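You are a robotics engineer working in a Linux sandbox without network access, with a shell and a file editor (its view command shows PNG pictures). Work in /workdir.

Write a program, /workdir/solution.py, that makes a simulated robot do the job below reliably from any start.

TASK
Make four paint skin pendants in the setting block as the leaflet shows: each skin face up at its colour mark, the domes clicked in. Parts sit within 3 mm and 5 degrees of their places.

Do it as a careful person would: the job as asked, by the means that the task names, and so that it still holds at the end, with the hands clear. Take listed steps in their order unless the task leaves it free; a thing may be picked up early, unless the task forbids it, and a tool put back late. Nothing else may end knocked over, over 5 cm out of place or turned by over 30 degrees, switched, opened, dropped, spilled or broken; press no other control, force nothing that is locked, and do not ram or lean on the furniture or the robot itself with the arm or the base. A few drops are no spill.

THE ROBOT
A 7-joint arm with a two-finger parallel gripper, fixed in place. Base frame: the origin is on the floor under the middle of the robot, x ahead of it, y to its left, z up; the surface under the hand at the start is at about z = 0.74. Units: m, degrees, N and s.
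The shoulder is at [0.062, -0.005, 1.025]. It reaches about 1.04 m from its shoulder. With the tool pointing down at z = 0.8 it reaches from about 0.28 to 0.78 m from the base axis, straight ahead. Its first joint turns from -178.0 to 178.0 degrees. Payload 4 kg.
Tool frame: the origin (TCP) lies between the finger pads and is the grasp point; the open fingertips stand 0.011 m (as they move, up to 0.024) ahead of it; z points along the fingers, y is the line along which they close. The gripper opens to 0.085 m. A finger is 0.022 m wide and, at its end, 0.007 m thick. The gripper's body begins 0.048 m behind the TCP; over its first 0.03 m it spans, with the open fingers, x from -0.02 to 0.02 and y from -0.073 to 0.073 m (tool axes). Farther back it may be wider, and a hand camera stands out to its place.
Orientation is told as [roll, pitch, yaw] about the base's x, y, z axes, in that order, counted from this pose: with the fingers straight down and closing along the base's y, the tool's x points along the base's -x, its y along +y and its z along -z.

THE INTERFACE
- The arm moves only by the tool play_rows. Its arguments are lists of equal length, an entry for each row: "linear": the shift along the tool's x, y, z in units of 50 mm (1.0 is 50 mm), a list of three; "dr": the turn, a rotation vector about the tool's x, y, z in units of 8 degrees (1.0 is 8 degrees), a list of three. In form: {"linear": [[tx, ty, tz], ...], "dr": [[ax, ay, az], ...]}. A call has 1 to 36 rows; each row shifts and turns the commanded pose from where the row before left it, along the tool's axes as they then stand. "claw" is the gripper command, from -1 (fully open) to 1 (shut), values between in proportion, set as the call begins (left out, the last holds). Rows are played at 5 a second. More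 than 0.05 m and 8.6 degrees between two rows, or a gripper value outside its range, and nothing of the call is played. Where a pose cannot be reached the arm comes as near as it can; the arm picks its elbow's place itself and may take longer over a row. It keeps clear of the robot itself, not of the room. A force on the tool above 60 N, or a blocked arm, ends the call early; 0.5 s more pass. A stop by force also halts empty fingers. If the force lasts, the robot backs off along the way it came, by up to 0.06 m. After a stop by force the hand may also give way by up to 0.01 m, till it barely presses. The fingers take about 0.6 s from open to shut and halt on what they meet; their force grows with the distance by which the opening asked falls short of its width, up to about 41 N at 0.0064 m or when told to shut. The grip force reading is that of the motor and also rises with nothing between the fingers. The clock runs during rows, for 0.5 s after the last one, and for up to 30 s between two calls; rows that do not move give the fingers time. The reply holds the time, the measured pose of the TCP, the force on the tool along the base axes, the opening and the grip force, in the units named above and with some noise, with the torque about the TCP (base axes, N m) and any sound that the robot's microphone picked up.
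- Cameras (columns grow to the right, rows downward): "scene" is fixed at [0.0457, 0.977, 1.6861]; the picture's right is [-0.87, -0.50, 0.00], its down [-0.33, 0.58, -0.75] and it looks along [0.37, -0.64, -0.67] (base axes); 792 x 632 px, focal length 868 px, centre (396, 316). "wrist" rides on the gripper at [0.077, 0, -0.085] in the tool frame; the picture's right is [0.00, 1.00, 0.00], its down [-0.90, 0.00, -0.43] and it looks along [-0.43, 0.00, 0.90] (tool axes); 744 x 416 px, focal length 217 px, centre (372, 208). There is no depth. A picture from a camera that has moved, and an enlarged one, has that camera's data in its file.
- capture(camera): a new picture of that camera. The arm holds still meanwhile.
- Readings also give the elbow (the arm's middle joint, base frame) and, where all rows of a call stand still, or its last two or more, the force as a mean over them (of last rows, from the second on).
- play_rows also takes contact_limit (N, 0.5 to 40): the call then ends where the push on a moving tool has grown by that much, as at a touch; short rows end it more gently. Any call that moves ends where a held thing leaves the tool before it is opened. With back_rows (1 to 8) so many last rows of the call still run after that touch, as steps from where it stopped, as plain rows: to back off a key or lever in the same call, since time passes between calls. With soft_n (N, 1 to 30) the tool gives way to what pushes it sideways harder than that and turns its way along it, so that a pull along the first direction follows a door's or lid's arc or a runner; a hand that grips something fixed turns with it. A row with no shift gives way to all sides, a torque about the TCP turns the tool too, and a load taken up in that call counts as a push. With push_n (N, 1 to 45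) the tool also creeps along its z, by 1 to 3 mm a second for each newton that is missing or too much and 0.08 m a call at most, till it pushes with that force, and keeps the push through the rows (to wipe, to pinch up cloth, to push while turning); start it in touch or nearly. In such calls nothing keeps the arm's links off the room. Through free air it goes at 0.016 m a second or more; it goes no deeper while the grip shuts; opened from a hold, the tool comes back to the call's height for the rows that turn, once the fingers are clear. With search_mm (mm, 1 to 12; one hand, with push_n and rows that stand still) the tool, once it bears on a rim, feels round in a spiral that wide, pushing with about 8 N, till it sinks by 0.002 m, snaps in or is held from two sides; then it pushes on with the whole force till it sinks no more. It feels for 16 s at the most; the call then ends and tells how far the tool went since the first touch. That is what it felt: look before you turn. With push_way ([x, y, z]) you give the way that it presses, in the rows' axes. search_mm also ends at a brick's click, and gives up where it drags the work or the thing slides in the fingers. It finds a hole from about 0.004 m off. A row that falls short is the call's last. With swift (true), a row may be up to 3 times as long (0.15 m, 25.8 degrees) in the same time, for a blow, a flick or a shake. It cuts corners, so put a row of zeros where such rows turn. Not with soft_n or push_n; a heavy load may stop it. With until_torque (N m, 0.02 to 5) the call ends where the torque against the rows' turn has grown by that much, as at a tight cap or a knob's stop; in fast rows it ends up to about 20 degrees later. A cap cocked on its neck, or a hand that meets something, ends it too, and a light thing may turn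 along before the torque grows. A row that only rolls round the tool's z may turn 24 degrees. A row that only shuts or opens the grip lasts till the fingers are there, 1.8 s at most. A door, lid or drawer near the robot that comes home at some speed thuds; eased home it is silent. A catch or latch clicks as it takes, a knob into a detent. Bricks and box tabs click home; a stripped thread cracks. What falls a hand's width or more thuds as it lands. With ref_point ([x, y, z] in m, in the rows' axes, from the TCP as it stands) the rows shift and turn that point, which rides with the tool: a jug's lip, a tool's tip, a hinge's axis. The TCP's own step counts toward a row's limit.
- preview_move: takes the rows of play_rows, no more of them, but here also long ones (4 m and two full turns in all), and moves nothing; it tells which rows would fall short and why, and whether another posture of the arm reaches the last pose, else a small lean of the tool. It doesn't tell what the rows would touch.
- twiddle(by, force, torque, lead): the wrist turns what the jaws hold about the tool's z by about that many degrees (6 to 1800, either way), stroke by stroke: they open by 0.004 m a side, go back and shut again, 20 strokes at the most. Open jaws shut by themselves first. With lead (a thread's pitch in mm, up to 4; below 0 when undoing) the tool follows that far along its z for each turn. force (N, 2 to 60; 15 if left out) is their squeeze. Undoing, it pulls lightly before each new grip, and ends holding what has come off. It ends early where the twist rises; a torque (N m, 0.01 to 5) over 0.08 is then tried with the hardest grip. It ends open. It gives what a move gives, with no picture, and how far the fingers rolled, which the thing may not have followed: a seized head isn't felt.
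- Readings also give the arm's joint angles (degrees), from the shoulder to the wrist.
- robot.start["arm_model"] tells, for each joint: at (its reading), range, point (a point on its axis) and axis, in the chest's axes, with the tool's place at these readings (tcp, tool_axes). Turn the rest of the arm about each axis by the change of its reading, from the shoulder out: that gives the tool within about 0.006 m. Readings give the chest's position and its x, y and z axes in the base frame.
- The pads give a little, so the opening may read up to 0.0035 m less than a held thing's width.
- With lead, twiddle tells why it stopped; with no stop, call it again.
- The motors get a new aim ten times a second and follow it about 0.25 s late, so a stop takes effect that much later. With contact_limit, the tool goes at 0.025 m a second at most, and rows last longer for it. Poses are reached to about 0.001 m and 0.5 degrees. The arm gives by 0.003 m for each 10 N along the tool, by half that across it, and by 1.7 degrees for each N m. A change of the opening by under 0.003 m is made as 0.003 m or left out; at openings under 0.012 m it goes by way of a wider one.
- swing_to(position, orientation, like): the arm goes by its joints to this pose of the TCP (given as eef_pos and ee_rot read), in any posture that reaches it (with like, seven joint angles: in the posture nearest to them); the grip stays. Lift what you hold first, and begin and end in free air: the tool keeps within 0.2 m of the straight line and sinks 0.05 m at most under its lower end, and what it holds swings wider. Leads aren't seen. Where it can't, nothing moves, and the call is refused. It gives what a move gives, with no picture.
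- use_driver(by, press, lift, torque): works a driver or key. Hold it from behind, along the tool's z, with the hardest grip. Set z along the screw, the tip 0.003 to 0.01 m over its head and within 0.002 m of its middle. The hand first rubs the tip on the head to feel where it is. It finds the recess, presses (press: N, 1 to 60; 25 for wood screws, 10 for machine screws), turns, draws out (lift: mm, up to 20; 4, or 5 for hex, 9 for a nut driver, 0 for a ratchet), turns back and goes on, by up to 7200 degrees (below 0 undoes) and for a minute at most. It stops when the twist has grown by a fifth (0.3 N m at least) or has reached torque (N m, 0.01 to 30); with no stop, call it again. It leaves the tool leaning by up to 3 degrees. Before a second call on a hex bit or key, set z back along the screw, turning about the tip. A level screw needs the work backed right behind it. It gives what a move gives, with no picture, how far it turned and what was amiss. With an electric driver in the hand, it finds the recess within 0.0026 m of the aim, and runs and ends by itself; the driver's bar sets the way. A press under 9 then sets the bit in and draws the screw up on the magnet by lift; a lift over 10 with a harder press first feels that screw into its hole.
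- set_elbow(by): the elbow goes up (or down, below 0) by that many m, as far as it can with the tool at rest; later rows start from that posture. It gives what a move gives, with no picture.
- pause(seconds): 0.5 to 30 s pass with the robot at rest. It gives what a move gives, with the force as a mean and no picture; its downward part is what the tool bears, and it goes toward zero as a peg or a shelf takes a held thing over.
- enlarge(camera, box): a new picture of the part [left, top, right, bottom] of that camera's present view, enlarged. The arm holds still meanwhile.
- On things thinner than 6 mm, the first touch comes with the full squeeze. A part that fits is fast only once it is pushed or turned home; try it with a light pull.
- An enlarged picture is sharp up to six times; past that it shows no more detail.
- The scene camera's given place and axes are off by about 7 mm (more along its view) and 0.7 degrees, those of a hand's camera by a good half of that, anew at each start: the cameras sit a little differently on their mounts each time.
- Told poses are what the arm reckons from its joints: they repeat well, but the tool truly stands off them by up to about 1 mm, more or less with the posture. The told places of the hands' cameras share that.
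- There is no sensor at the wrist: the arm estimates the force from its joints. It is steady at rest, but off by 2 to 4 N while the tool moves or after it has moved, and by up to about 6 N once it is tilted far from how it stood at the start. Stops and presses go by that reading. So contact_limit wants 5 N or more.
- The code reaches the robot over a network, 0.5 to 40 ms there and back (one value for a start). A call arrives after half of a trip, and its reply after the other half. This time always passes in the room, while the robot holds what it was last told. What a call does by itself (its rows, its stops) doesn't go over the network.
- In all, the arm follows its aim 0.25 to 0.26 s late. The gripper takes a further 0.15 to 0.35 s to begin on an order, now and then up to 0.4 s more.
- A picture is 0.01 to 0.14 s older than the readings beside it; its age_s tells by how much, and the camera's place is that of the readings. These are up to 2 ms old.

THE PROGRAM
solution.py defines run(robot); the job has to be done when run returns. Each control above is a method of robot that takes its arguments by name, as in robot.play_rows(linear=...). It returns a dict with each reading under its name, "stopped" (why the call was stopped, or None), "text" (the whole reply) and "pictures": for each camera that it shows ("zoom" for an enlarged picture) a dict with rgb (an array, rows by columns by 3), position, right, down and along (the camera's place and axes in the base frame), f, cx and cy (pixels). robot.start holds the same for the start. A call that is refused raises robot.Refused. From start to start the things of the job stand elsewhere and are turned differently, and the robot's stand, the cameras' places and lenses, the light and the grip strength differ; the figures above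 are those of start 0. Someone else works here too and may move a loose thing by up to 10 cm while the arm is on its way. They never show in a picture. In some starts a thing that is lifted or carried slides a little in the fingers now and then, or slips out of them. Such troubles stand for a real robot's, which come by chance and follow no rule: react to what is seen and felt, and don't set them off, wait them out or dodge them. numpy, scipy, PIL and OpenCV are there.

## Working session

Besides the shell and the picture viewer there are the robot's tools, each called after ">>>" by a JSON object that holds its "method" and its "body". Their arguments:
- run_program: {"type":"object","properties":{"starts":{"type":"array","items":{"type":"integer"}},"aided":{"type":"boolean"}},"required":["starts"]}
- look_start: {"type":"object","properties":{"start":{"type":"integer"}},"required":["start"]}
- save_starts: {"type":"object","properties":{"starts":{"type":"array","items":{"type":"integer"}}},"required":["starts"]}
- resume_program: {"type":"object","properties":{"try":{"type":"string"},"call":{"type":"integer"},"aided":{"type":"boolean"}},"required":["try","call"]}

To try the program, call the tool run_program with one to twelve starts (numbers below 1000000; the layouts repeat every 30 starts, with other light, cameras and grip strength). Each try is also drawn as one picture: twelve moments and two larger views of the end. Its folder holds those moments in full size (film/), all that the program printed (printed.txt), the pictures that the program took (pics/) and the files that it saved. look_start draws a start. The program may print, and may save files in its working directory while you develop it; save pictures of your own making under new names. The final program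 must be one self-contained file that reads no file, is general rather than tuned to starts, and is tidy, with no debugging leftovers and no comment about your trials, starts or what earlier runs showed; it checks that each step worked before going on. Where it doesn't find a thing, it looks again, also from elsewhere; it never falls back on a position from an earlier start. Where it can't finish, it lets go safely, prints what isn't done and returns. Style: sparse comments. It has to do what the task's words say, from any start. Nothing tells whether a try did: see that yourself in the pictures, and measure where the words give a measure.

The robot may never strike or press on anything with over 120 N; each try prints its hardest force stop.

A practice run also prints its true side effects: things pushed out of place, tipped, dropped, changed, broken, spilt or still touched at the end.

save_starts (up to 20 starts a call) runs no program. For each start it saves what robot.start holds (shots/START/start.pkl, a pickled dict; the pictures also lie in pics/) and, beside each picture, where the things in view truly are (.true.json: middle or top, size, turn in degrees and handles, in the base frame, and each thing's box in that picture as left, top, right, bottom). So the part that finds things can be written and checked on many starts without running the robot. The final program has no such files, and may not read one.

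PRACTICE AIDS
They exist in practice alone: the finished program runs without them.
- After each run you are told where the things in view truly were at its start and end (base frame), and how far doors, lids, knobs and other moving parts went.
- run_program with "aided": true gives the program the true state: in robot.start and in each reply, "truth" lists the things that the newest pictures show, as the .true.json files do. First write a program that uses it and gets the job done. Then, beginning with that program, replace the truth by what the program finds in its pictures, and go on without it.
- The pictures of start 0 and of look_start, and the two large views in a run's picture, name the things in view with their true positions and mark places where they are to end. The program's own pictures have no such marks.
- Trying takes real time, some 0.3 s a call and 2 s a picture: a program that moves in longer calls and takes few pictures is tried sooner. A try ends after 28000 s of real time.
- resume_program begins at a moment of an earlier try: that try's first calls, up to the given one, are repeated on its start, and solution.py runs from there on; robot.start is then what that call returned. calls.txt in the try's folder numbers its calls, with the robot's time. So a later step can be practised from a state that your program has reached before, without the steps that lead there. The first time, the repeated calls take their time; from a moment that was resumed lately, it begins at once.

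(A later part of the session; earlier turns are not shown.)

View /workdir/dev/m1.png

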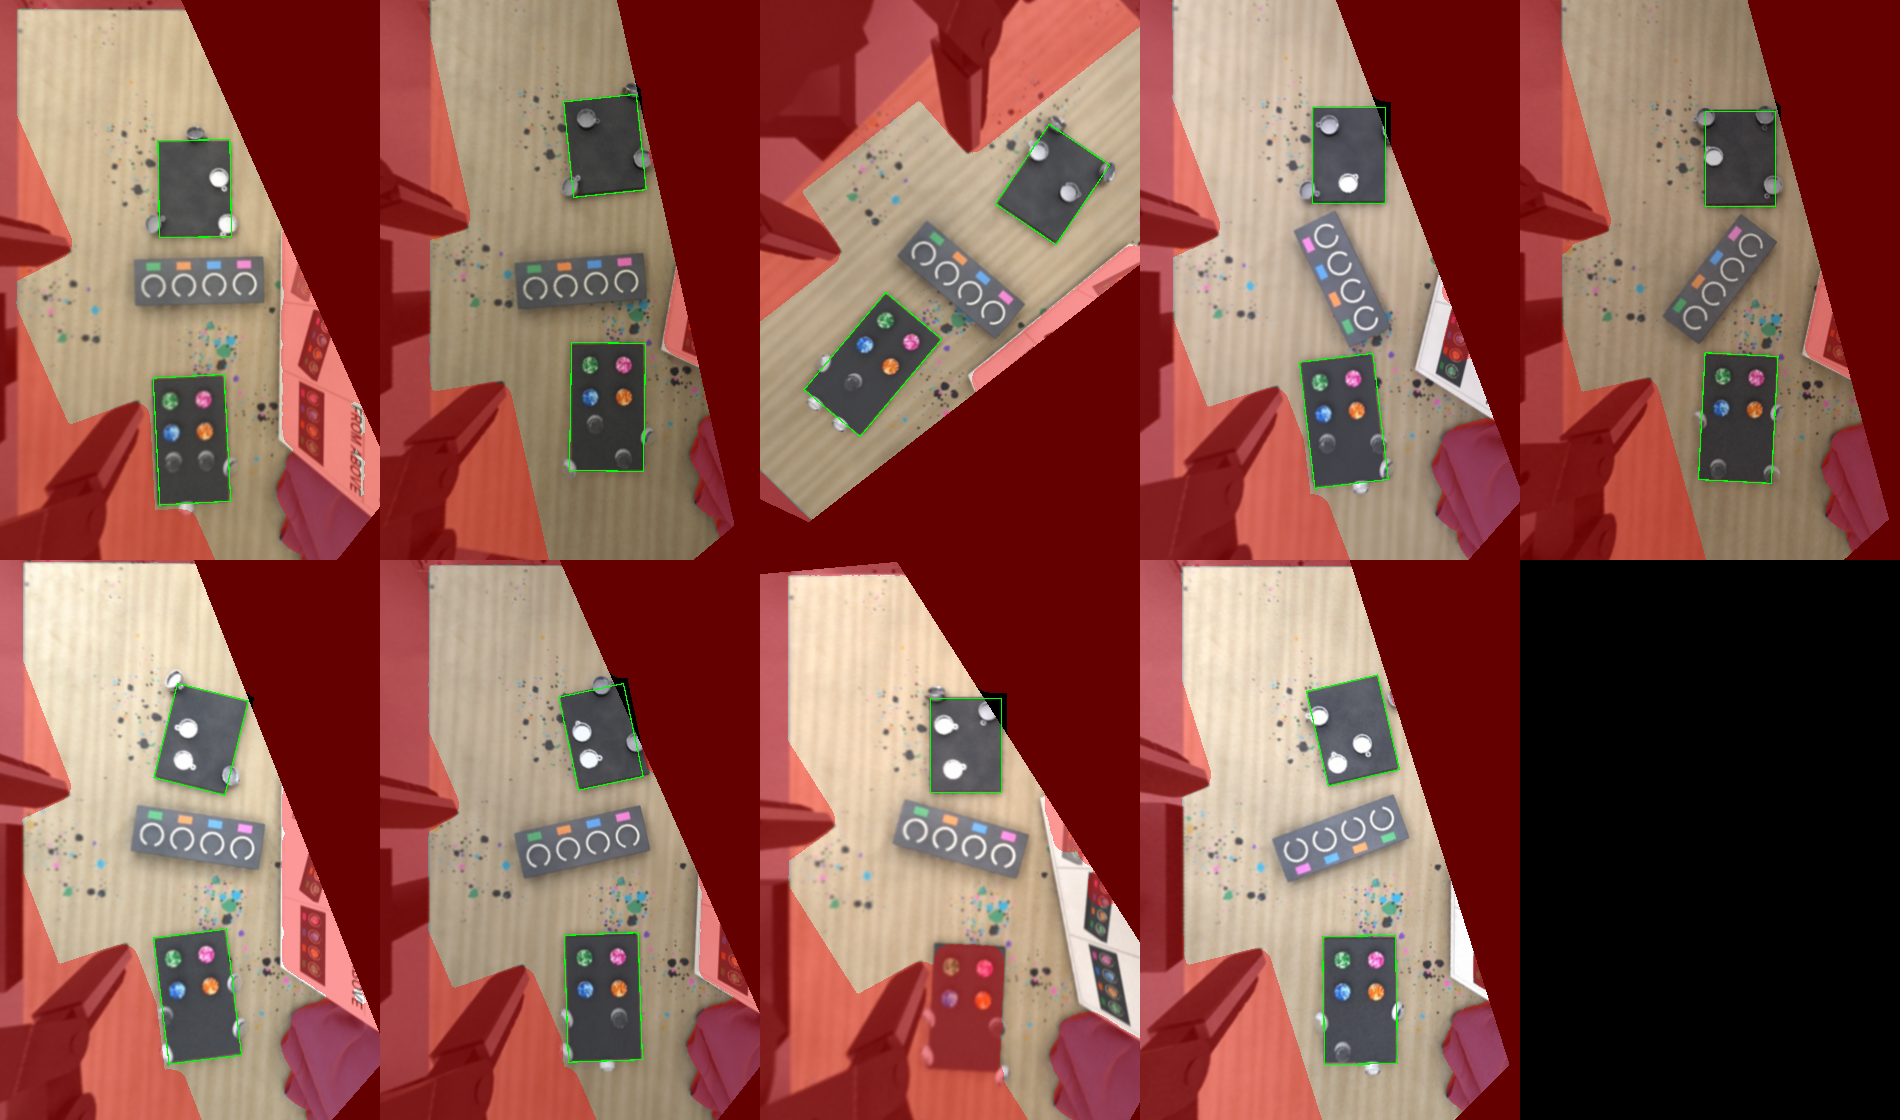

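```bash
cd /workdir/dev; ls; wc -l src/*.py trace.py; cat build.sh; cat src/a_head.py src/b_arm.py src/c_view.py
```

```text
base.py
build.sh
calib.py
calib2.py
collect.py
data.py
last.sh
lib.py
m1.png
m2.png
meas0.py
mont.py
mounts.pkl
mounts2.pkl
src
t0.py
t1.py
t10.py
t11.py
t12.py
t13.py
t14.py
t2.py
t3.py
t4.py
t5.py
t6.py
t7.py
t8.py
t9.py
t_mount.py
trace.py
   81 src/a_head.py
  114 src/b_arm.py
  113 src/c_view.py
  117 src/d_models.py
  181 src/e_parts.py
   99 src/f_table.py
   77 src/g_eyes.py
  167 src/h_bench.py
  173 src/i_hand.py
  182 src/j_job.py
   52 trace.py
 1356 total
#!/bin/sh
cd /workdir/dev; cat src/*.py $@ > /workdir/solution.py; python -m pyflakes /workdir/solution.py 2>/dev/null; python -c "import ast;ast.parse(open('/workdir/solution.py').read())"; wc -l /workdir/solution.py
"""Makes four paint skin pendants in the setting block: trays, then skins, then domes."""
import copy

import cv2
import numpy as np
from scipy import ndimage
from scipy.spatial.transform import Rotation

MM = 0.001
UP = np.array([0.0, 0.0, 1.0])
TOOL_DOWN = np.diag([-1.0, 1.0, -1.0])
CAMERA_AT = np.array([0.077, 0.0, -0.085])
CAMERA_AXES = np.array([[0.0, -0.9031, -0.4295], [1.0, 0.0, 0.0], [0.0, -0.4295, 0.9031]])
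WRIST_BEHIND = 0.3095
WRIST_REACH = 0.722
MAX_SPIN = 150.0
FULL_OPEN = 85 * MM

TABLE_Z = 0.74
BOARD_Z = TABLE_Z + 8.7 * MM
BLOCK_Z = TABLE_Z + 24 * MM
TRAVEL_Z = TABLE_Z + 0.085
NEAR_ZONE = 0.55


class Trouble(Exception):
    """A step did not work."""


def unit(v):
    return v / np.maximum(np.linalg.norm(v, axis=-1, keepdims=True), 1e-12)


def wrap(degrees):
    return (degrees + 180.0) % 360.0 - 180.0


def turn(vector):
    return Rotation.from_rotvec(vector).as_matrix()


def turn_z(degrees):
    return turn(UP * np.radians(degrees))


def heading(v):
    return np.degrees(np.arctan2(v[1], v[0]))


def towards(degrees):
    a = np.radians(degrees)
    return np.stack([np.cos(a), np.sin(a), np.zeros_like(a)], -1)


def at_height(p, z):
    return np.array([p[0], p[1], z])


def apart(a, b):
    return float(np.hypot(a[0] - b[0], a[1] - b[1]))


def ring_round(p, radius):
    """Points that frame a thing of this radius."""
    ring = p + radius * towards(np.arange(0, 360, 30.0))
    return np.vstack([ring, ring + 10 * MM * UP])


def lean_of(axis):
    """The shortest rotation vector that takes the vertical to this axis."""
    return unit(np.cross(UP, axis)) * np.arccos(np.clip(axis[2], -1, 1))


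def tilt_of(axis):
    return np.degrees(np.arccos(np.clip(axis[2], -1, 1)))


def tip_ahead(opening):
    """How far the fingertips stand ahead of the TCP at this opening."""
    return np.sqrt(0.05715 ** 2 - (opening / 2 - 0.0065) ** 2) - 0.033


class Arm:
    """Absolute moves. Spin is the hand's turn from having its camera on the far side."""

    def __init__(self, robot):
        self.robot = robot
        self.shoulder = np.array(robot.start["chest position"]) + robot.start["arm_model"]["point"][1]
        self.read(robot.start)
        self.aim, self.aim_rot = self.pos, self.rot
        self.opening = self.gap

    def read(self, reply):
        self.pos = np.array(reply["eef_pos"], float)
        self.rot = Rotation.from_euler("xyz", reply["ee_rot"], degrees=True).as_matrix() @ TOOL_DOWN
        self.gap = reply["finger_gap"]
        self.force = np.array(reply["contact_force"], float)
        self.roll_joint = reply["joint angles"][6]
        self.text = reply["text"]
        self.rested = False

    def rest(self):
        if not self.rested:
            self.read(self.robot.pause(seconds=0.5))
            self.rested = True

    def bearing(self, p):
        return heading(p - self.shoulder)

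    def attitude(self, p, spin=0.0, lean=0.0):
        outward = turn(np.array([0.0, -np.radians(lean), 0.0]))
        return turn_z(self.bearing(p)) @ outward @ turn_z(spin + 180) @ TOOL_DOWN

    def spin_of(self, p, rot):
        upright = turn(-lean_of(-rot[:, 2])) @ rot
        return wrap(heading(upright[:, 0]) - self.bearing(p))

    def reaches(self, p, rot):
        stretch = np.linalg.norm(p - WRIST_BEHIND * rot[:, 2] - self.shoulder)
        return 0.3 < stretch < WRIST_REACH and abs(self.spin_of(p, rot)) <= MAX_SPIN

    def plan(self, poses, step):
        """Rows through the poses; the wrist turns the way that keeps it off its end stop."""
        p, rot = self.aim, self.aim_rot
        spin = self.roll_joint + wrap(self.spin_of(p, rot) - self.roll_joint)
        linear, dr = [], []
        for goal, goal_rot in poses:
            goal_spin = self.spin_of(goal, goal_rot)
            p0, lean0, yaw0 = p, lean_of(-rot[:, 2]), spin + self.bearing(p)
            lean1, yaw1 = lean_of(-goal_rot[:, 2]), goal_spin + self.bearing(goal)
            angle = abs(yaw1 - yaw0) + np.degrees(np.linalg.norm(lean1 - lean0))
            count = int(np.ceil(max(np.linalg.norm(goal - p0) / step, angle / 8, 1)))
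            for t in np.arange(1, count + 1) / count:
                q = p0 + t * (goal - p0)
                q_rot = turn(lean0 + t * (lean1 - lean0)) @ turn_z(yaw0 + t * (yaw1 - yaw0) + 180) @ TOOL_DOWN
                linear.append((rot.T @ (q - p) / 0.05).tolist())
                dr.append((Rotation.from_matrix(rot.T @ q_rot).as_rotvec(degrees=True) / 8).tolist())
                p, rot = q, q_rot
            spin = goal_spin
        return linear, dr

    def follow(self, poses, step=0.04, **options):
        """Plays the way through the poses and tells whether it got to the end."""
        linear, dr = self.plan(poses, step)
        for i in range(0, len(linear), 36):
            reply = self.robot.play_rows(linear=linear[i:i + 36], dr=dr[i:i + 36], **options)
            self.read(reply)
            if reply["stopped"] or "out of reach" in self.text:
                self.aim, self.aim_rot = self.pos, self.rot
                return False
        self.aim, self.aim_rot = poses[-1]
        return True

    def move(self, p, rot=None, **options):
        return self.follow([(p, self.aim_rot if rot is None else rot)], **options)

    def travel(self, p, rot, height=TRAVEL_Z):
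        """Up to the given height, across, and down to the pose."""
        poses = []
        if self.aim[2] < height - MM:
            poses += [(at_height(self.aim, height), self.aim_rot)] * 2
        if p[2] < height - MM:
            poses += [(at_height(p, height), rot)] * 2
        return self.follow(poses + [(p, rot)])

    def line_up(self, p, rot):
        """Moves till the tool stands over the point as exactly as it can."""
        offset = np.zeros(3)
        for _ in range(4):
            if not self.move(p + offset, rot, step=0.015):
                return False
            self.rest()
            if apart(self.pos, p) < 0.35 * MM:
                break
            offset += 0.5 * (p - self.pos) * (1, 1, 0)
        return True

    def feel(self, way, limit=6.0, step=MM):
        """Goes that way till it touches something, and tells whether it did."""
        return not self.move(self.aim + way, step=step, contact_limit=limit)

    def set_opening(self, opening):
        claw = float(np.clip(1 - 2 * opening / FULL_OPEN, -1, 1))
        self.read(self.robot.play_rows(linear=[[0, 0, 0]], dr=[[0, 0, 0]], claw=claw))
        self.opening = opening

    def camera_pose(self, eye, lean=0.0):
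        """The tool pose that puts the camera at the eye point, leaning out as far as reach demands."""
        for angle in np.arange(lean, 45, 2.0):
            rot = self.attitude(eye, 0.0, angle)
            p = eye - rot @ CAMERA_AT
            if self.reaches(p, rot):
                return p, rot
        return None


class View:
    """A wrist picture, with the camera's told pose corrected by the mount's error."""

    def __init__(self, picture, tool_pos, gap, mount):
        self.rgb = np.ascontiguousarray(picture["rgb"][..., :3], np.float32)
        self.smooth = cv2.GaussianBlur(self.rgb, (0, 0), 0.8)
        self.f = picture["f"]
        self.centre = np.array([picture["cx"], picture["cy"]])
        axes = np.array([picture["right"], picture["down"], picture["along"]], float).T
        self.told_axes = Rotation.from_matrix(axes).as_matrix()
        self.tool_pos, self.tool_rot, self.gap = tool_pos, self.told_axes @ CAMERA_AXES.T, gap
        self.told_eye = tool_pos + self.tool_rot @ CAMERA_AT
        self.valid = np.ones(self.rgb.shape[:2], np.uint8)
        self.set_mount(mount)

    def set_mount(self, mount):
        self.eye = self.told_eye + self.tool_rot @ mount[:3]
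        self.axes = self.told_axes @ turn(mount[3:])

    def project(self, points):
        q = (points - self.eye) @ self.axes
        return self.centre + self.f * q[..., :2] / np.maximum(q[..., 2:], 1e-3)

    def trace(self, points, tangents):
        """Pixels and unit normals of a curve. Run anticlockwise, its normals point outward."""
        uv = self.project(points)
        along = unit(self.project(points + 1e-4 * tangents) - uv)
        return uv, np.stack([-along[..., 1], along[..., 0]], -1)

    def inside(self, uv, margin=2):
        height, width = self.rgb.shape[:2]
        return ((uv[..., 0] > margin) & (uv[..., 0] < width - margin)
                & (uv[..., 1] > margin) & (uv[..., 1] < height - margin))

    def clear_of_hand(self, uv):
        """Which pixels show neither a finger nor the gripper's body."""
        rays = np.concatenate([(uv - self.centre) / self.f, np.ones_like(uv[..., :1])], -1) @ self.axes.T
        rays, eye = rays @ self.tool_rot, (self.eye - self.tool_pos) @ self.tool_rot
        hit = eye + rays * (tip_ahead(self.gap) - eye[2]) / np.maximum(rays[..., 2:], 1e-3)
        between = (np.abs(hit[..., 1]) < self.gap / 2 - 0.7 * MM) & (hit[..., 0] > -0.035)
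        return (hit[..., 0] > 12 * MM) | between

    def matrix(self):
        """Takes directions in the base frame to pixel indices."""
        cx, cy = self.centre - 0.5
        return np.array([[self.f, 0, cx], [0, self.f, cy], [0, 0, 1]]) @ self.axes.T

    def from_above(self, middle, count, step):
        """The same sight redrawn as a square plan of the level through the middle: x right, y up."""
        plan = copy.copy(self)
        plan.axes, plan.f = np.diag([1.0, -1.0, -1.0]), (self.eye[2] - middle[2]) / step
        plan.centre = count / 2 - (middle - self.eye)[:2] * (1, -1) / step
        warp = self.matrix() @ np.linalg.inv(plan.matrix())
        flags = cv2.INTER_LINEAR | cv2.WARP_INVERSE_MAP
        plan.smooth = cv2.warpPerspective(self.smooth, warp, (count, count), None, flags, cv2.BORDER_REPLICATE)
        plan.valid = cv2.warpPerspective(self.valid, warp, (count, count), None, flags)
        plan.rgb = plan.smooth
        return plan


def sample(image, uv):
    maps = (uv.reshape(-1, uv.shape[-2], 2) - 0.5).astype(np.float32)
    values = cv2.remap(image, maps, None, cv2.INTER_LINEAR, borderMode=cv2.BORDER_REPLICATE)
    return values.reshape(uv.shape[:-1] + image.shape[2:])


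def nearest_edges(view, uv, normal, sign, reach):
    """For each point the offset to the best edge along its normal, and that edge's strength.
    Sign 1 wants it brighter behind the normal, -1 darker, 0 takes any change of colour."""
    steps = np.arange(-reach - 1, reach + 1.01, 0.5)
    profile = sample(view.smooth, uv[:, None] + steps[None, :, None] * normal[:, None])
    slope = profile[:, :-2] - profile[:, 2:]
    steps = steps[1:-1]
    strength = np.where(sign[:, None] == 0, np.sqrt((slope ** 2).mean(-1)), sign[:, None] * slope.mean(-1))
    middle = strength[:, 1:-1]
    peak = (middle >= strength[:, :-2]) & (middle > strength[:, 2:]) & (middle > 0)
    merit = peak * np.sqrt(np.abs(middle)) * np.exp(-(steps[1:-1] / reach) ** 2)
    best = merit.argmax(1) + 1
    rows = np.arange(len(uv))
    a, b, c = (strength[rows, best + k] for k in (-1, 0, 1))
    offset = steps[best] + 0.25 * np.clip((a - c) / np.minimum(a - 2 * b + c, -1e-6), -1, 1)
    return offset, np.where(merit.max(1) > 0, b, 0.0)


def fit_edges(views, outline, x, spread, reaches, faint=2.0):
    """Draws a model onto the pictures' edges. outline(x, view) gives pixels, normals, signs and
    weights; spread tells how far each parameter may stray. Returns the parameters and the share
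    of the outline that lies on an edge."""
    start, spread = np.array(x, float), np.asarray(spread, float)
    x, count, share = start.copy(), len(start), 0.0
    for reach in reaches:
        jacobians, offsets, weights, total = [], [], [], 0.0
        for view in views:
            uv, normal, sign, weight = outline(x, view)
            weight = weight * view.inside(uv)
            offset, strength = nearest_edges(view, uv, normal, sign, reach)
            shifted = [outline(x + 1e-3 * step, view)[0] - uv for step in np.diag(spread)]
            jacobians.append(1e3 * np.einsum("knc,nc->nk", np.array(shifted), normal))
            offsets.append(offset)
            weights.append(weight * (strength > faint))
            total += weight.sum()
        jacobian, offset, weight = np.vstack(jacobians), np.concatenate(offsets), np.concatenate(weights)
        strayed = (x - start) / spread
        step = np.zeros(count)
        for width in np.geomspace(reach, max(reach / 5, 0.6), 5):
            w = weight / (1 + ((offset - jacobian @ step) / width) ** 2) ** 2
            step = np.linalg.solve(jacobian.T @ (w[:, None] * jacobian) + np.eye(count),
                                   jacobian.T @ (w * offset) - strayed)
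        x = x + step * spread
        share = (weight * (np.abs(offset - jacobian @ step) < 1.2)).sum() / max(total, 1e-6)
    return x, share
```

```bash
cd /workdir/dev; cat src/d_models.py src/e_parts.py
```

```text
NEST_PITCH, NEST_Y, MARK_Y = 57.6 * MM, 7 * MM, -30.7 * MM
RING_IN, RING_OUT, RING_HEIGHT = 18.65 * MM, 22.33 * MM, 2.5 * MM
MARK_SIZE = np.array([26.05, 14.12]) * MM
BLOCK_SIZE = np.array([250, 90]) * MM
NEST_X = (np.arange(4) - 1.5) * NEST_PITCH


def finger_edges(gap):
    """Points and tangents of the fingertips' outline, in the tool frame."""
    along = np.linspace(0, 1, 8)[:, None]
    lines = np.array([[(10.5, 5.5, -1.6), (10.5, 1.5, -1.6)], [(6, -0.3, 0), (-6, -0.3, 0)],
                      [(11, 6.5, -8), (11, 6.5, -4)]]) * MM + (0, gap / 2, tip_ahead(gap))
    lines = np.concatenate([lines, lines[:, ::-1] * (1, -1, 1)])
    points = np.vstack([a + along * (b - a) for a, b in lines])
    return points, np.repeat(unit(lines[:, 1] - lines[:, 0]), len(along), 0)


def finger_outline(view):
    points, tangents = finger_edges(view.gap)
    uv, normal = view.trace(view.tool_pos + points @ view.tool_rot.T, tangents @ view.tool_rot.T)
    return uv, normal, -np.ones(len(uv)), np.ones(len(uv))


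def rough_mount(view):
    """The camera's shift on its mount, to a millimetre, from where the dark fingers show."""
    points, tangents = finger_edges(view.gap)
    normal = finger_outline(view)[1]
    span = np.arange(-12, 12.1, 0.75) * MM
    shifts = np.stack(np.meshgrid(span, span, span[::2]), -1).reshape(-1, 3) @ CAMERA_AXES.T
    uv = view.project(view.tool_pos + (points[::2] - shifts[:, None]) @ view.tool_rot.T)
    grey = np.log(view.smooth.mean(2) + 10)
    contrast = sample(grey, uv + 4 * normal[::2]) - sample(grey, uv - 4 * normal[::2])
    return np.r_[shifts[np.minimum(contrast, 0.4).sum(1).argmax()], 0, 0, 0]


def block_outline(pose, view, rings=range(4)):
    """The colour marks and those edges of the rings that hide their own sides."""
    origin, rot = pose[:3], turn_z(pose[3])
    eye = (view.told_eye - origin) @ rot
    angles = np.arange(120, 421, 10.0)
    radial, around = towards(angles), towards(angles + 90)
    along = np.linspace(-0.4, 0.4, 7)[:, None]
    points, tangents, signs, weights = [], [], [], []
    for i, x in enumerate(NEST_X):
        centre = np.array([x, NEST_Y, RING_HEIGHT])
        far = radial @ unit(at_height(centre - eye, 0))
        for radius, way in ((RING_OUT, 1), (RING_IN, -1)):
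            points.append(centre + radius * radial)
            tangents.append(way * around)
            signs.append(np.ones(len(angles)))
            weights.append((way * far > 0.1) * float(i in rings))
        for k in range(4):
            out, side = towards(90.0 * k), towards(90.0 * k + 90)
            points.append((x, MARK_Y, 0) + MARK_SIZE[k % 2] / 2 * out + along * MARK_SIZE[1 - k % 2] * side)
            tangents.append(np.tile(side, (len(along), 1)))
            signs.append(np.zeros(len(along)))
            weights.append(np.ones(len(along)))
    uv, normal = view.trace(origin + np.vstack(points) @ rot.T, np.vstack(tangents) @ rot.T)
    return uv, normal, np.concatenate(signs), np.concatenate(weights) * view.clear_of_hand(uv)


def fit_mount(finger_views, block_view, block):
    """The camera's error on its mount: the fingers give its place, the level block its tilt."""
    views = finger_views + [block_view]
    mount = rough_mount(finger_views[0])

    def outline(x, view):
        view.set_mount(x[:6])
        return block_outline(x[6:], view) if view is block_view else finger_outline(view)

    block_view.set_mount(mount)
    block = fit_edges([block_view], block_outline, block, [4 * MM] * 3 + [2], (24, 16, 10, 6))[0]
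    spread = [MM] * 3 + [0.007] * 3 + [2 * MM] * 3 + [1]
    x = fit_edges(views, outline, np.r_[mount, block], spread, (10, 8, 5, 3, 2))[0]
    shares = [fit_edges([view], outline, x, np.full(10, 1e-7), (2,))[1] for view in views]
    return x[:6], x[6:], min(shares)


class Kind:
    """A round part, in mm: a wall, a cap on it (or none), and rings (radius, height, sign) on top."""

    def __init__(self, name, radius, wall, cap, rings=()):
        self.name, self.radius, self.wall, self.cap = name, radius * MM, wall * MM, cap * MM
        self.height = self.wall + self.cap
        self.rings = [(r * MM, h * MM, sign) for r, h, sign in rings]

    def outline(self, base, axis, view, count=60):
        """Pixels, normals, signs and weights of the silhouette, the wall's top edge and the rings.
        Base and axis may hold many poses."""
        base, axis = base[..., None, :], axis[..., None, :]
        angles = (np.arange(count)[:, None] + 0.5) * 2 * np.pi / count
        first = unit(np.cross(view.axes[:, 0], axis))
        radial = np.cos(angles) * first + np.sin(angles) * np.cross(axis, first)
        sight = view.eye - base - self.wall / 2 * axis - self.radius * radial
        near, above = (radial * sight).sum(-1, keepdims=True), (axis * sight).sum(-1, keepdims=True)
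        bulge = unit(np.concatenate([self.radius * np.abs(above), -self.cap * near * np.sign(above)], -1))
        top = near * above < 0
        radius = self.radius * np.where(top, bulge[..., :1], 1)
        curves = [radius * radial + top * (self.wall + self.cap * bulge[..., 1:]) * axis,
                  self.radius * radial + self.wall * axis]
        signs, weights = [0, 0], [np.ones_like(near), 1.0 * (near > 0.1 * np.abs(above))]
        if self.rings:
            curves, signs, weights = [], [], []
        for radius, height, sign in self.rings:
            curves.append(radius * radial + height * axis)
            signs.append(sign)
            weights.append(1.0 * (above > 0))
        tangents = np.concatenate([np.cross(axis, radial)] * len(curves), -2)
        uv, normal = view.trace(base + np.concatenate(curves, -2), tangents)
        return uv, normal, np.repeat(signs, count), np.concatenate(weights, -2)[..., 0] * view.clear_of_hand(uv)


def axis_of(lean):
    """The unit axis whose horizontal angles from the vertical are these two, in radians."""
    angle = np.maximum(np.linalg.norm(lean, axis=-1, keepdims=True), 1e-9)
    return np.concatenate([np.sin(angle) * lean / angle, np.cos(angle)], -1)


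TRAY = Kind("tray", 17.85, 8.3, 0, [(17.55, 8.3, 1), (16.46, 8.3, -1)])
SKIN = Kind("skin", 14.65, 1.5, 0, [(14.65, 1.5, 0)])
DOME = Kind("dome", 15.24, 7.4, 4.3)
LOOP_AT, LOOP_Z, LOOP_RADII = 21.43 * MM, 1.8 * MM, (5.04 * MM, 2.7 * MM)
GRID = 0.5 * MM
BINS = 12


def blurred(image, sigma):
    return cv2.GaussianBlur(image, (0, 0), sigma)


def edge_field(view, middle, count, slack):
    """A plan, and for each edge direction a map of where it has a sharp edge, however faint."""
    fine = view.from_above(middle, 2 * count, GRID / 2)
    soft = blurred(fine.smooth, 3)
    gx, gy, sx, sy = (cv2.Sobel(image, -1, k, 1 - k) for image in (fine.smooth - soft, soft) for k in (1, 0))
    terms = np.dstack([(gx * gx - gy * gy).sum(2), 2 * (gx * gy).sum(2), (gx * gx + gy * gy).sum(2),
                       (sx * sx + sy * sy).sum(2)])
    terms = cv2.resize(blurred(terms, 1), (count, count), interpolation=cv2.INTER_AREA)
    plan = view.from_above(middle, count, GRID)
    valid = cv2.erode(plan.valid, np.ones((5, 5), np.uint8)) > 0
    grain = np.percentile(terms[valid, 2], 30) if valid.any() else 1.0
    scale = valid / (terms[..., 2] + 0.3 * terms[..., 3] + 4 * grain + 1)
    field = [np.maximum(scale * (terms[..., 0] * np.cos(a) + terms[..., 1] * np.sin(a)), 0) ** 2
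             for a in np.arange(BINS) * 2 * np.pi / BINS]
    return plan, np.array([blurred(f.astype(np.float32), slack / GRID) for f in field])


def match(views, middle, span, guesses, slack):
    """Slides each guess (kind, heights, axes) about within span of the middle. For each it gives the
    best score at every place of the grid, and the index of the pose that scored it."""
    side = 2 * int(span / GRID) + 1
    count = side + 139
    fields = [edge_field(view, middle, count, slack) for view in views]
    for kind, heights, axes in guesses:
        bases = at_height(middle, 0) + heights[:, None] * UP
        total = np.zeros((len(bases), side, side), np.float32)
        for plan, field in fields:
            windows = np.lib.stride_tricks.sliding_window_view(field, (side, side), (1, 2))
            uv, normal, _, weight = kind.outline(bases, axes, plan, 36)
            corner = np.clip(uv.astype(int) - side // 2, 0, count - side)
            way = np.round(np.arctan2(normal[..., 1], normal[..., 0]) * BINS / np.pi).astype(int) % BINS
            for i, used in enumerate(weight > 0):
                score = windows[way[i, used], corner[i, used, 1], corner[i, used, 0]].sum(0) / max(used.sum(), 20)
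                total[i] += cv2.dilate(score, np.ones((3, 3), np.uint8)) / len(views)
        yield total.max(0), total.argmax(0)


def grid_point(middle, side, row, column):
    return middle + GRID * np.array([column - side // 2, side // 2 - row, 0])


def leaning_poses(kind, tilts, step, lifts=(0,)):
    """Heights and axes of a part that leans with its low edge on the table, or lifted off it."""
    heights, axes = [], []
    for tilt in tilts:
        ways = np.linspace(0, 360, int(360 * np.sin(np.radians(tilt)) / step) + 1, endpoint=False)
        for lift in lifts:
            axes.append(axis_of(np.radians(tilt) * towards(ways)[:, :2]))
            heights.append(np.full(len(ways), TABLE_Z + lift + kind.radius * np.sin(np.radians(tilt))))
    return np.concatenate(heights), np.vstack(axes)


def round_things(view, middle, count):
    """Scores and places of whatever has sharp edges all round it at about a part's radius."""
    field = edge_field(view, middle, count, 0.6 * MM)[1]
    disc = cv2.getStructuringElement(cv2.MORPH_ELLIPSE, (13, 13))
    field = np.pad([cv2.dilate(np.minimum(f / 0.3, 1), disc) for f in field], ((0, 0), (30, 30), (30, 30)))
    score = np.zeros((count, count), np.float32)
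    for k in range(2 * BINS):
        u, v = np.round(30 + 30 * towards(180.0 * k / BINS)[:2]).astype(int)
        score += field[k % BINS, v:v + count, u:u + count] / (2 * BINS)
    score = blurred(score, 3)
    peaks = np.nonzero((score == ndimage.maximum_filter(score, 45)) & (score > 0.7))
    return [(score[r, c], grid_point(middle, count, r, c)) for r, c in zip(*peaks)]


def face_colour(view, centre, axis, radius=11 * MM):
    spread = np.vstack([r * towards(np.arange(0, 360, 12.0)) for r in np.linspace(0.3, 1, 6) * radius])
    return chroma(sample(view.smooth, view.project(centre + spread @ turn(lean_of(axis)).T)).mean(0))


def find_loop(tray, views):
    """The direction of a tray's loop, or None where it does not show."""
    upright = turn(lean_of(tray.axis))
    angles = np.tile(np.arange(0, 360, 15.0), 2)
    radii = np.repeat(LOOP_RADII, len(angles) // 2)[:, None]

    def outline(x, view):
        local = LOOP_AT * towards(x)[..., None, :] + radii * towards(angles) + LOOP_Z * UP
        eye = (view.eye - tray.base) @ upright
        over_rim = local + (eye - local) * (TRAY.wall - LOOP_Z) / max(eye[2] - LOOP_Z, MM)
        clear = np.minimum(*(np.linalg.norm(p[..., :2], axis=-1) for p in (local, over_rim))) > 18.5 * MM
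        uv, normal = view.trace(tray.base + local @ upright.T, towards(angles + 90) @ upright.T)
        return uv, normal, np.zeros(len(angles)), 1.0 * (clear & view.clear_of_hand(uv) & view.inside(uv))

    ways, score, count = np.arange(0, 360.0), 0, 12
    for view in views:
        uv, normal, _, weight = outline(ways, view)
        across = 0.4 * MM * view.f / np.linalg.norm(tray.base - view.eye) * normal
        step = np.abs(sample(view.smooth, uv + across) - sample(view.smooth, uv - across)).max(-1)
        score, count = score + (weight * step / (step + 15)).sum(1), count + weight.sum(1)
    x, share = fit_edges(views, lambda x, view: outline(x[0], view), [ways[(score / count).argmax()]], [2], (6, 4, 3))
    return upright @ towards(x[0]) if (score / count).max() > 0.25 else None


class Part:
    """A part as last seen. The pointer lies in its plane: a tray's loop, a skin's top."""

    def __init__(self, kind, base, axis, score=1.0):
        self.kind, self.base, self.axis, self.score = kind, base, axis, score
        self.share, self.pointer, self.colour = 0.0, None, 0j

    def moved(self, rot, shift):
        part = copy.copy(self)
        part.base, part.axis = rot @ self.base + shift, rot @ self.axis
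        part.pointer = None if self.pointer is None else rot @ self.pointer
        return part

    def top(self):
        return self.base[2] + self.kind.height + self.kind.radius * np.hypot(*self.axis[:2])

    def read_face(self, views):
        """Finds a tray's loop or a skin's colour."""
        if self.kind is TRAY:
            self.pointer = find_loop(self, views)
        if self.kind is SKIN:
            self.colour = max((face_colour(view, self.base, self.axis) for view in views), key=abs)
        return self

    def refine(self, views, spread=(MM, MM, MM, 0.05, 0.05), reach=0.9 * MM):
        """Fits the pose to the edges; each view may stand a little off its told place."""
        upright = turn(lean_of(self.axis))

        def outline(x, view):
            k = 5 + 2 * views.index(view)
            return self.kind.outline(x[:3] + view.axes[:, :2] @ x[k:k + 2], upright @ axis_of(x[3:5]), view)

        offsets = np.zeros(2 * len(views))
        spread = np.r_[spread, offsets + (0.1 * MM if len(views) > 1 else 1e-7)]
        pixels = reach * views[0].f / np.linalg.norm(self.base - views[0].eye)
        reaches = np.round(np.geomspace(max(pixels, 2), 2, 5))
        x, self.share = fit_edges(views, outline, np.r_[self.base, 0, 0, offsets], spread, reaches, 1.0)
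        self.base, self.axis = x[:3], upright @ axis_of(x[3:5])
        return self

    def polished(self, views, spread=(MM, MM, MM, 0.05, 0.05), tries=12):
        """The best of several fits that start a little apart."""
        noise = np.random.default_rng(0).normal(0, 0.8, (tries, 5)) * spread
        best = copy.copy(self).refine(views, spread)
        for jolt in noise:
            if best.share > 0.85:
                break
            trial = copy.copy(best)
            trial.base, trial.axis = best.base + jolt[:3], turn(lean_of(best.axis)) @ axis_of(jolt[3:])
            best = max(best, trial.refine(views, spread), key=lambda part: part.share)
        return best


def best_matches(views, middle, span, guesses, slack=0.5 * MM):
    parts = []
    for (kind, heights, axes), (score, pose) in zip(guesses, match(views, middle, span, guesses, slack)):
        row, column = np.unravel_index(blurred(score, 0.7).argmax(), score.shape)
        base = at_height(grid_point(middle, len(score), row, column), heights[pose[row, column]])
        parts.append(Part(kind, base, axes[pose[row, column]], score[row, column]))
    return parts


def resting_guess(kind):
    level = leaning_poses(kind, [0], 1, np.arange(0, 28, 2.9) * MM)
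    leaning = leaning_poses(kind, range(8, 49, 8), 8, (0, 3 * MM))
    return kind, np.r_[level[0], leaning[0]], np.r_[level[1], leaning[1]]


def guess_near(part, rises, tilts):
    """Poses of the part that are raised and tipped by so much from where it is thought to be."""
    leans = leaning_poses(part.kind, tilts, 6)[1] @ turn(lean_of(part.axis)).T
    return part.kind, part.base[2] + np.repeat(rises, len(leans)), np.tile(leans, (len(rises), 1))
```

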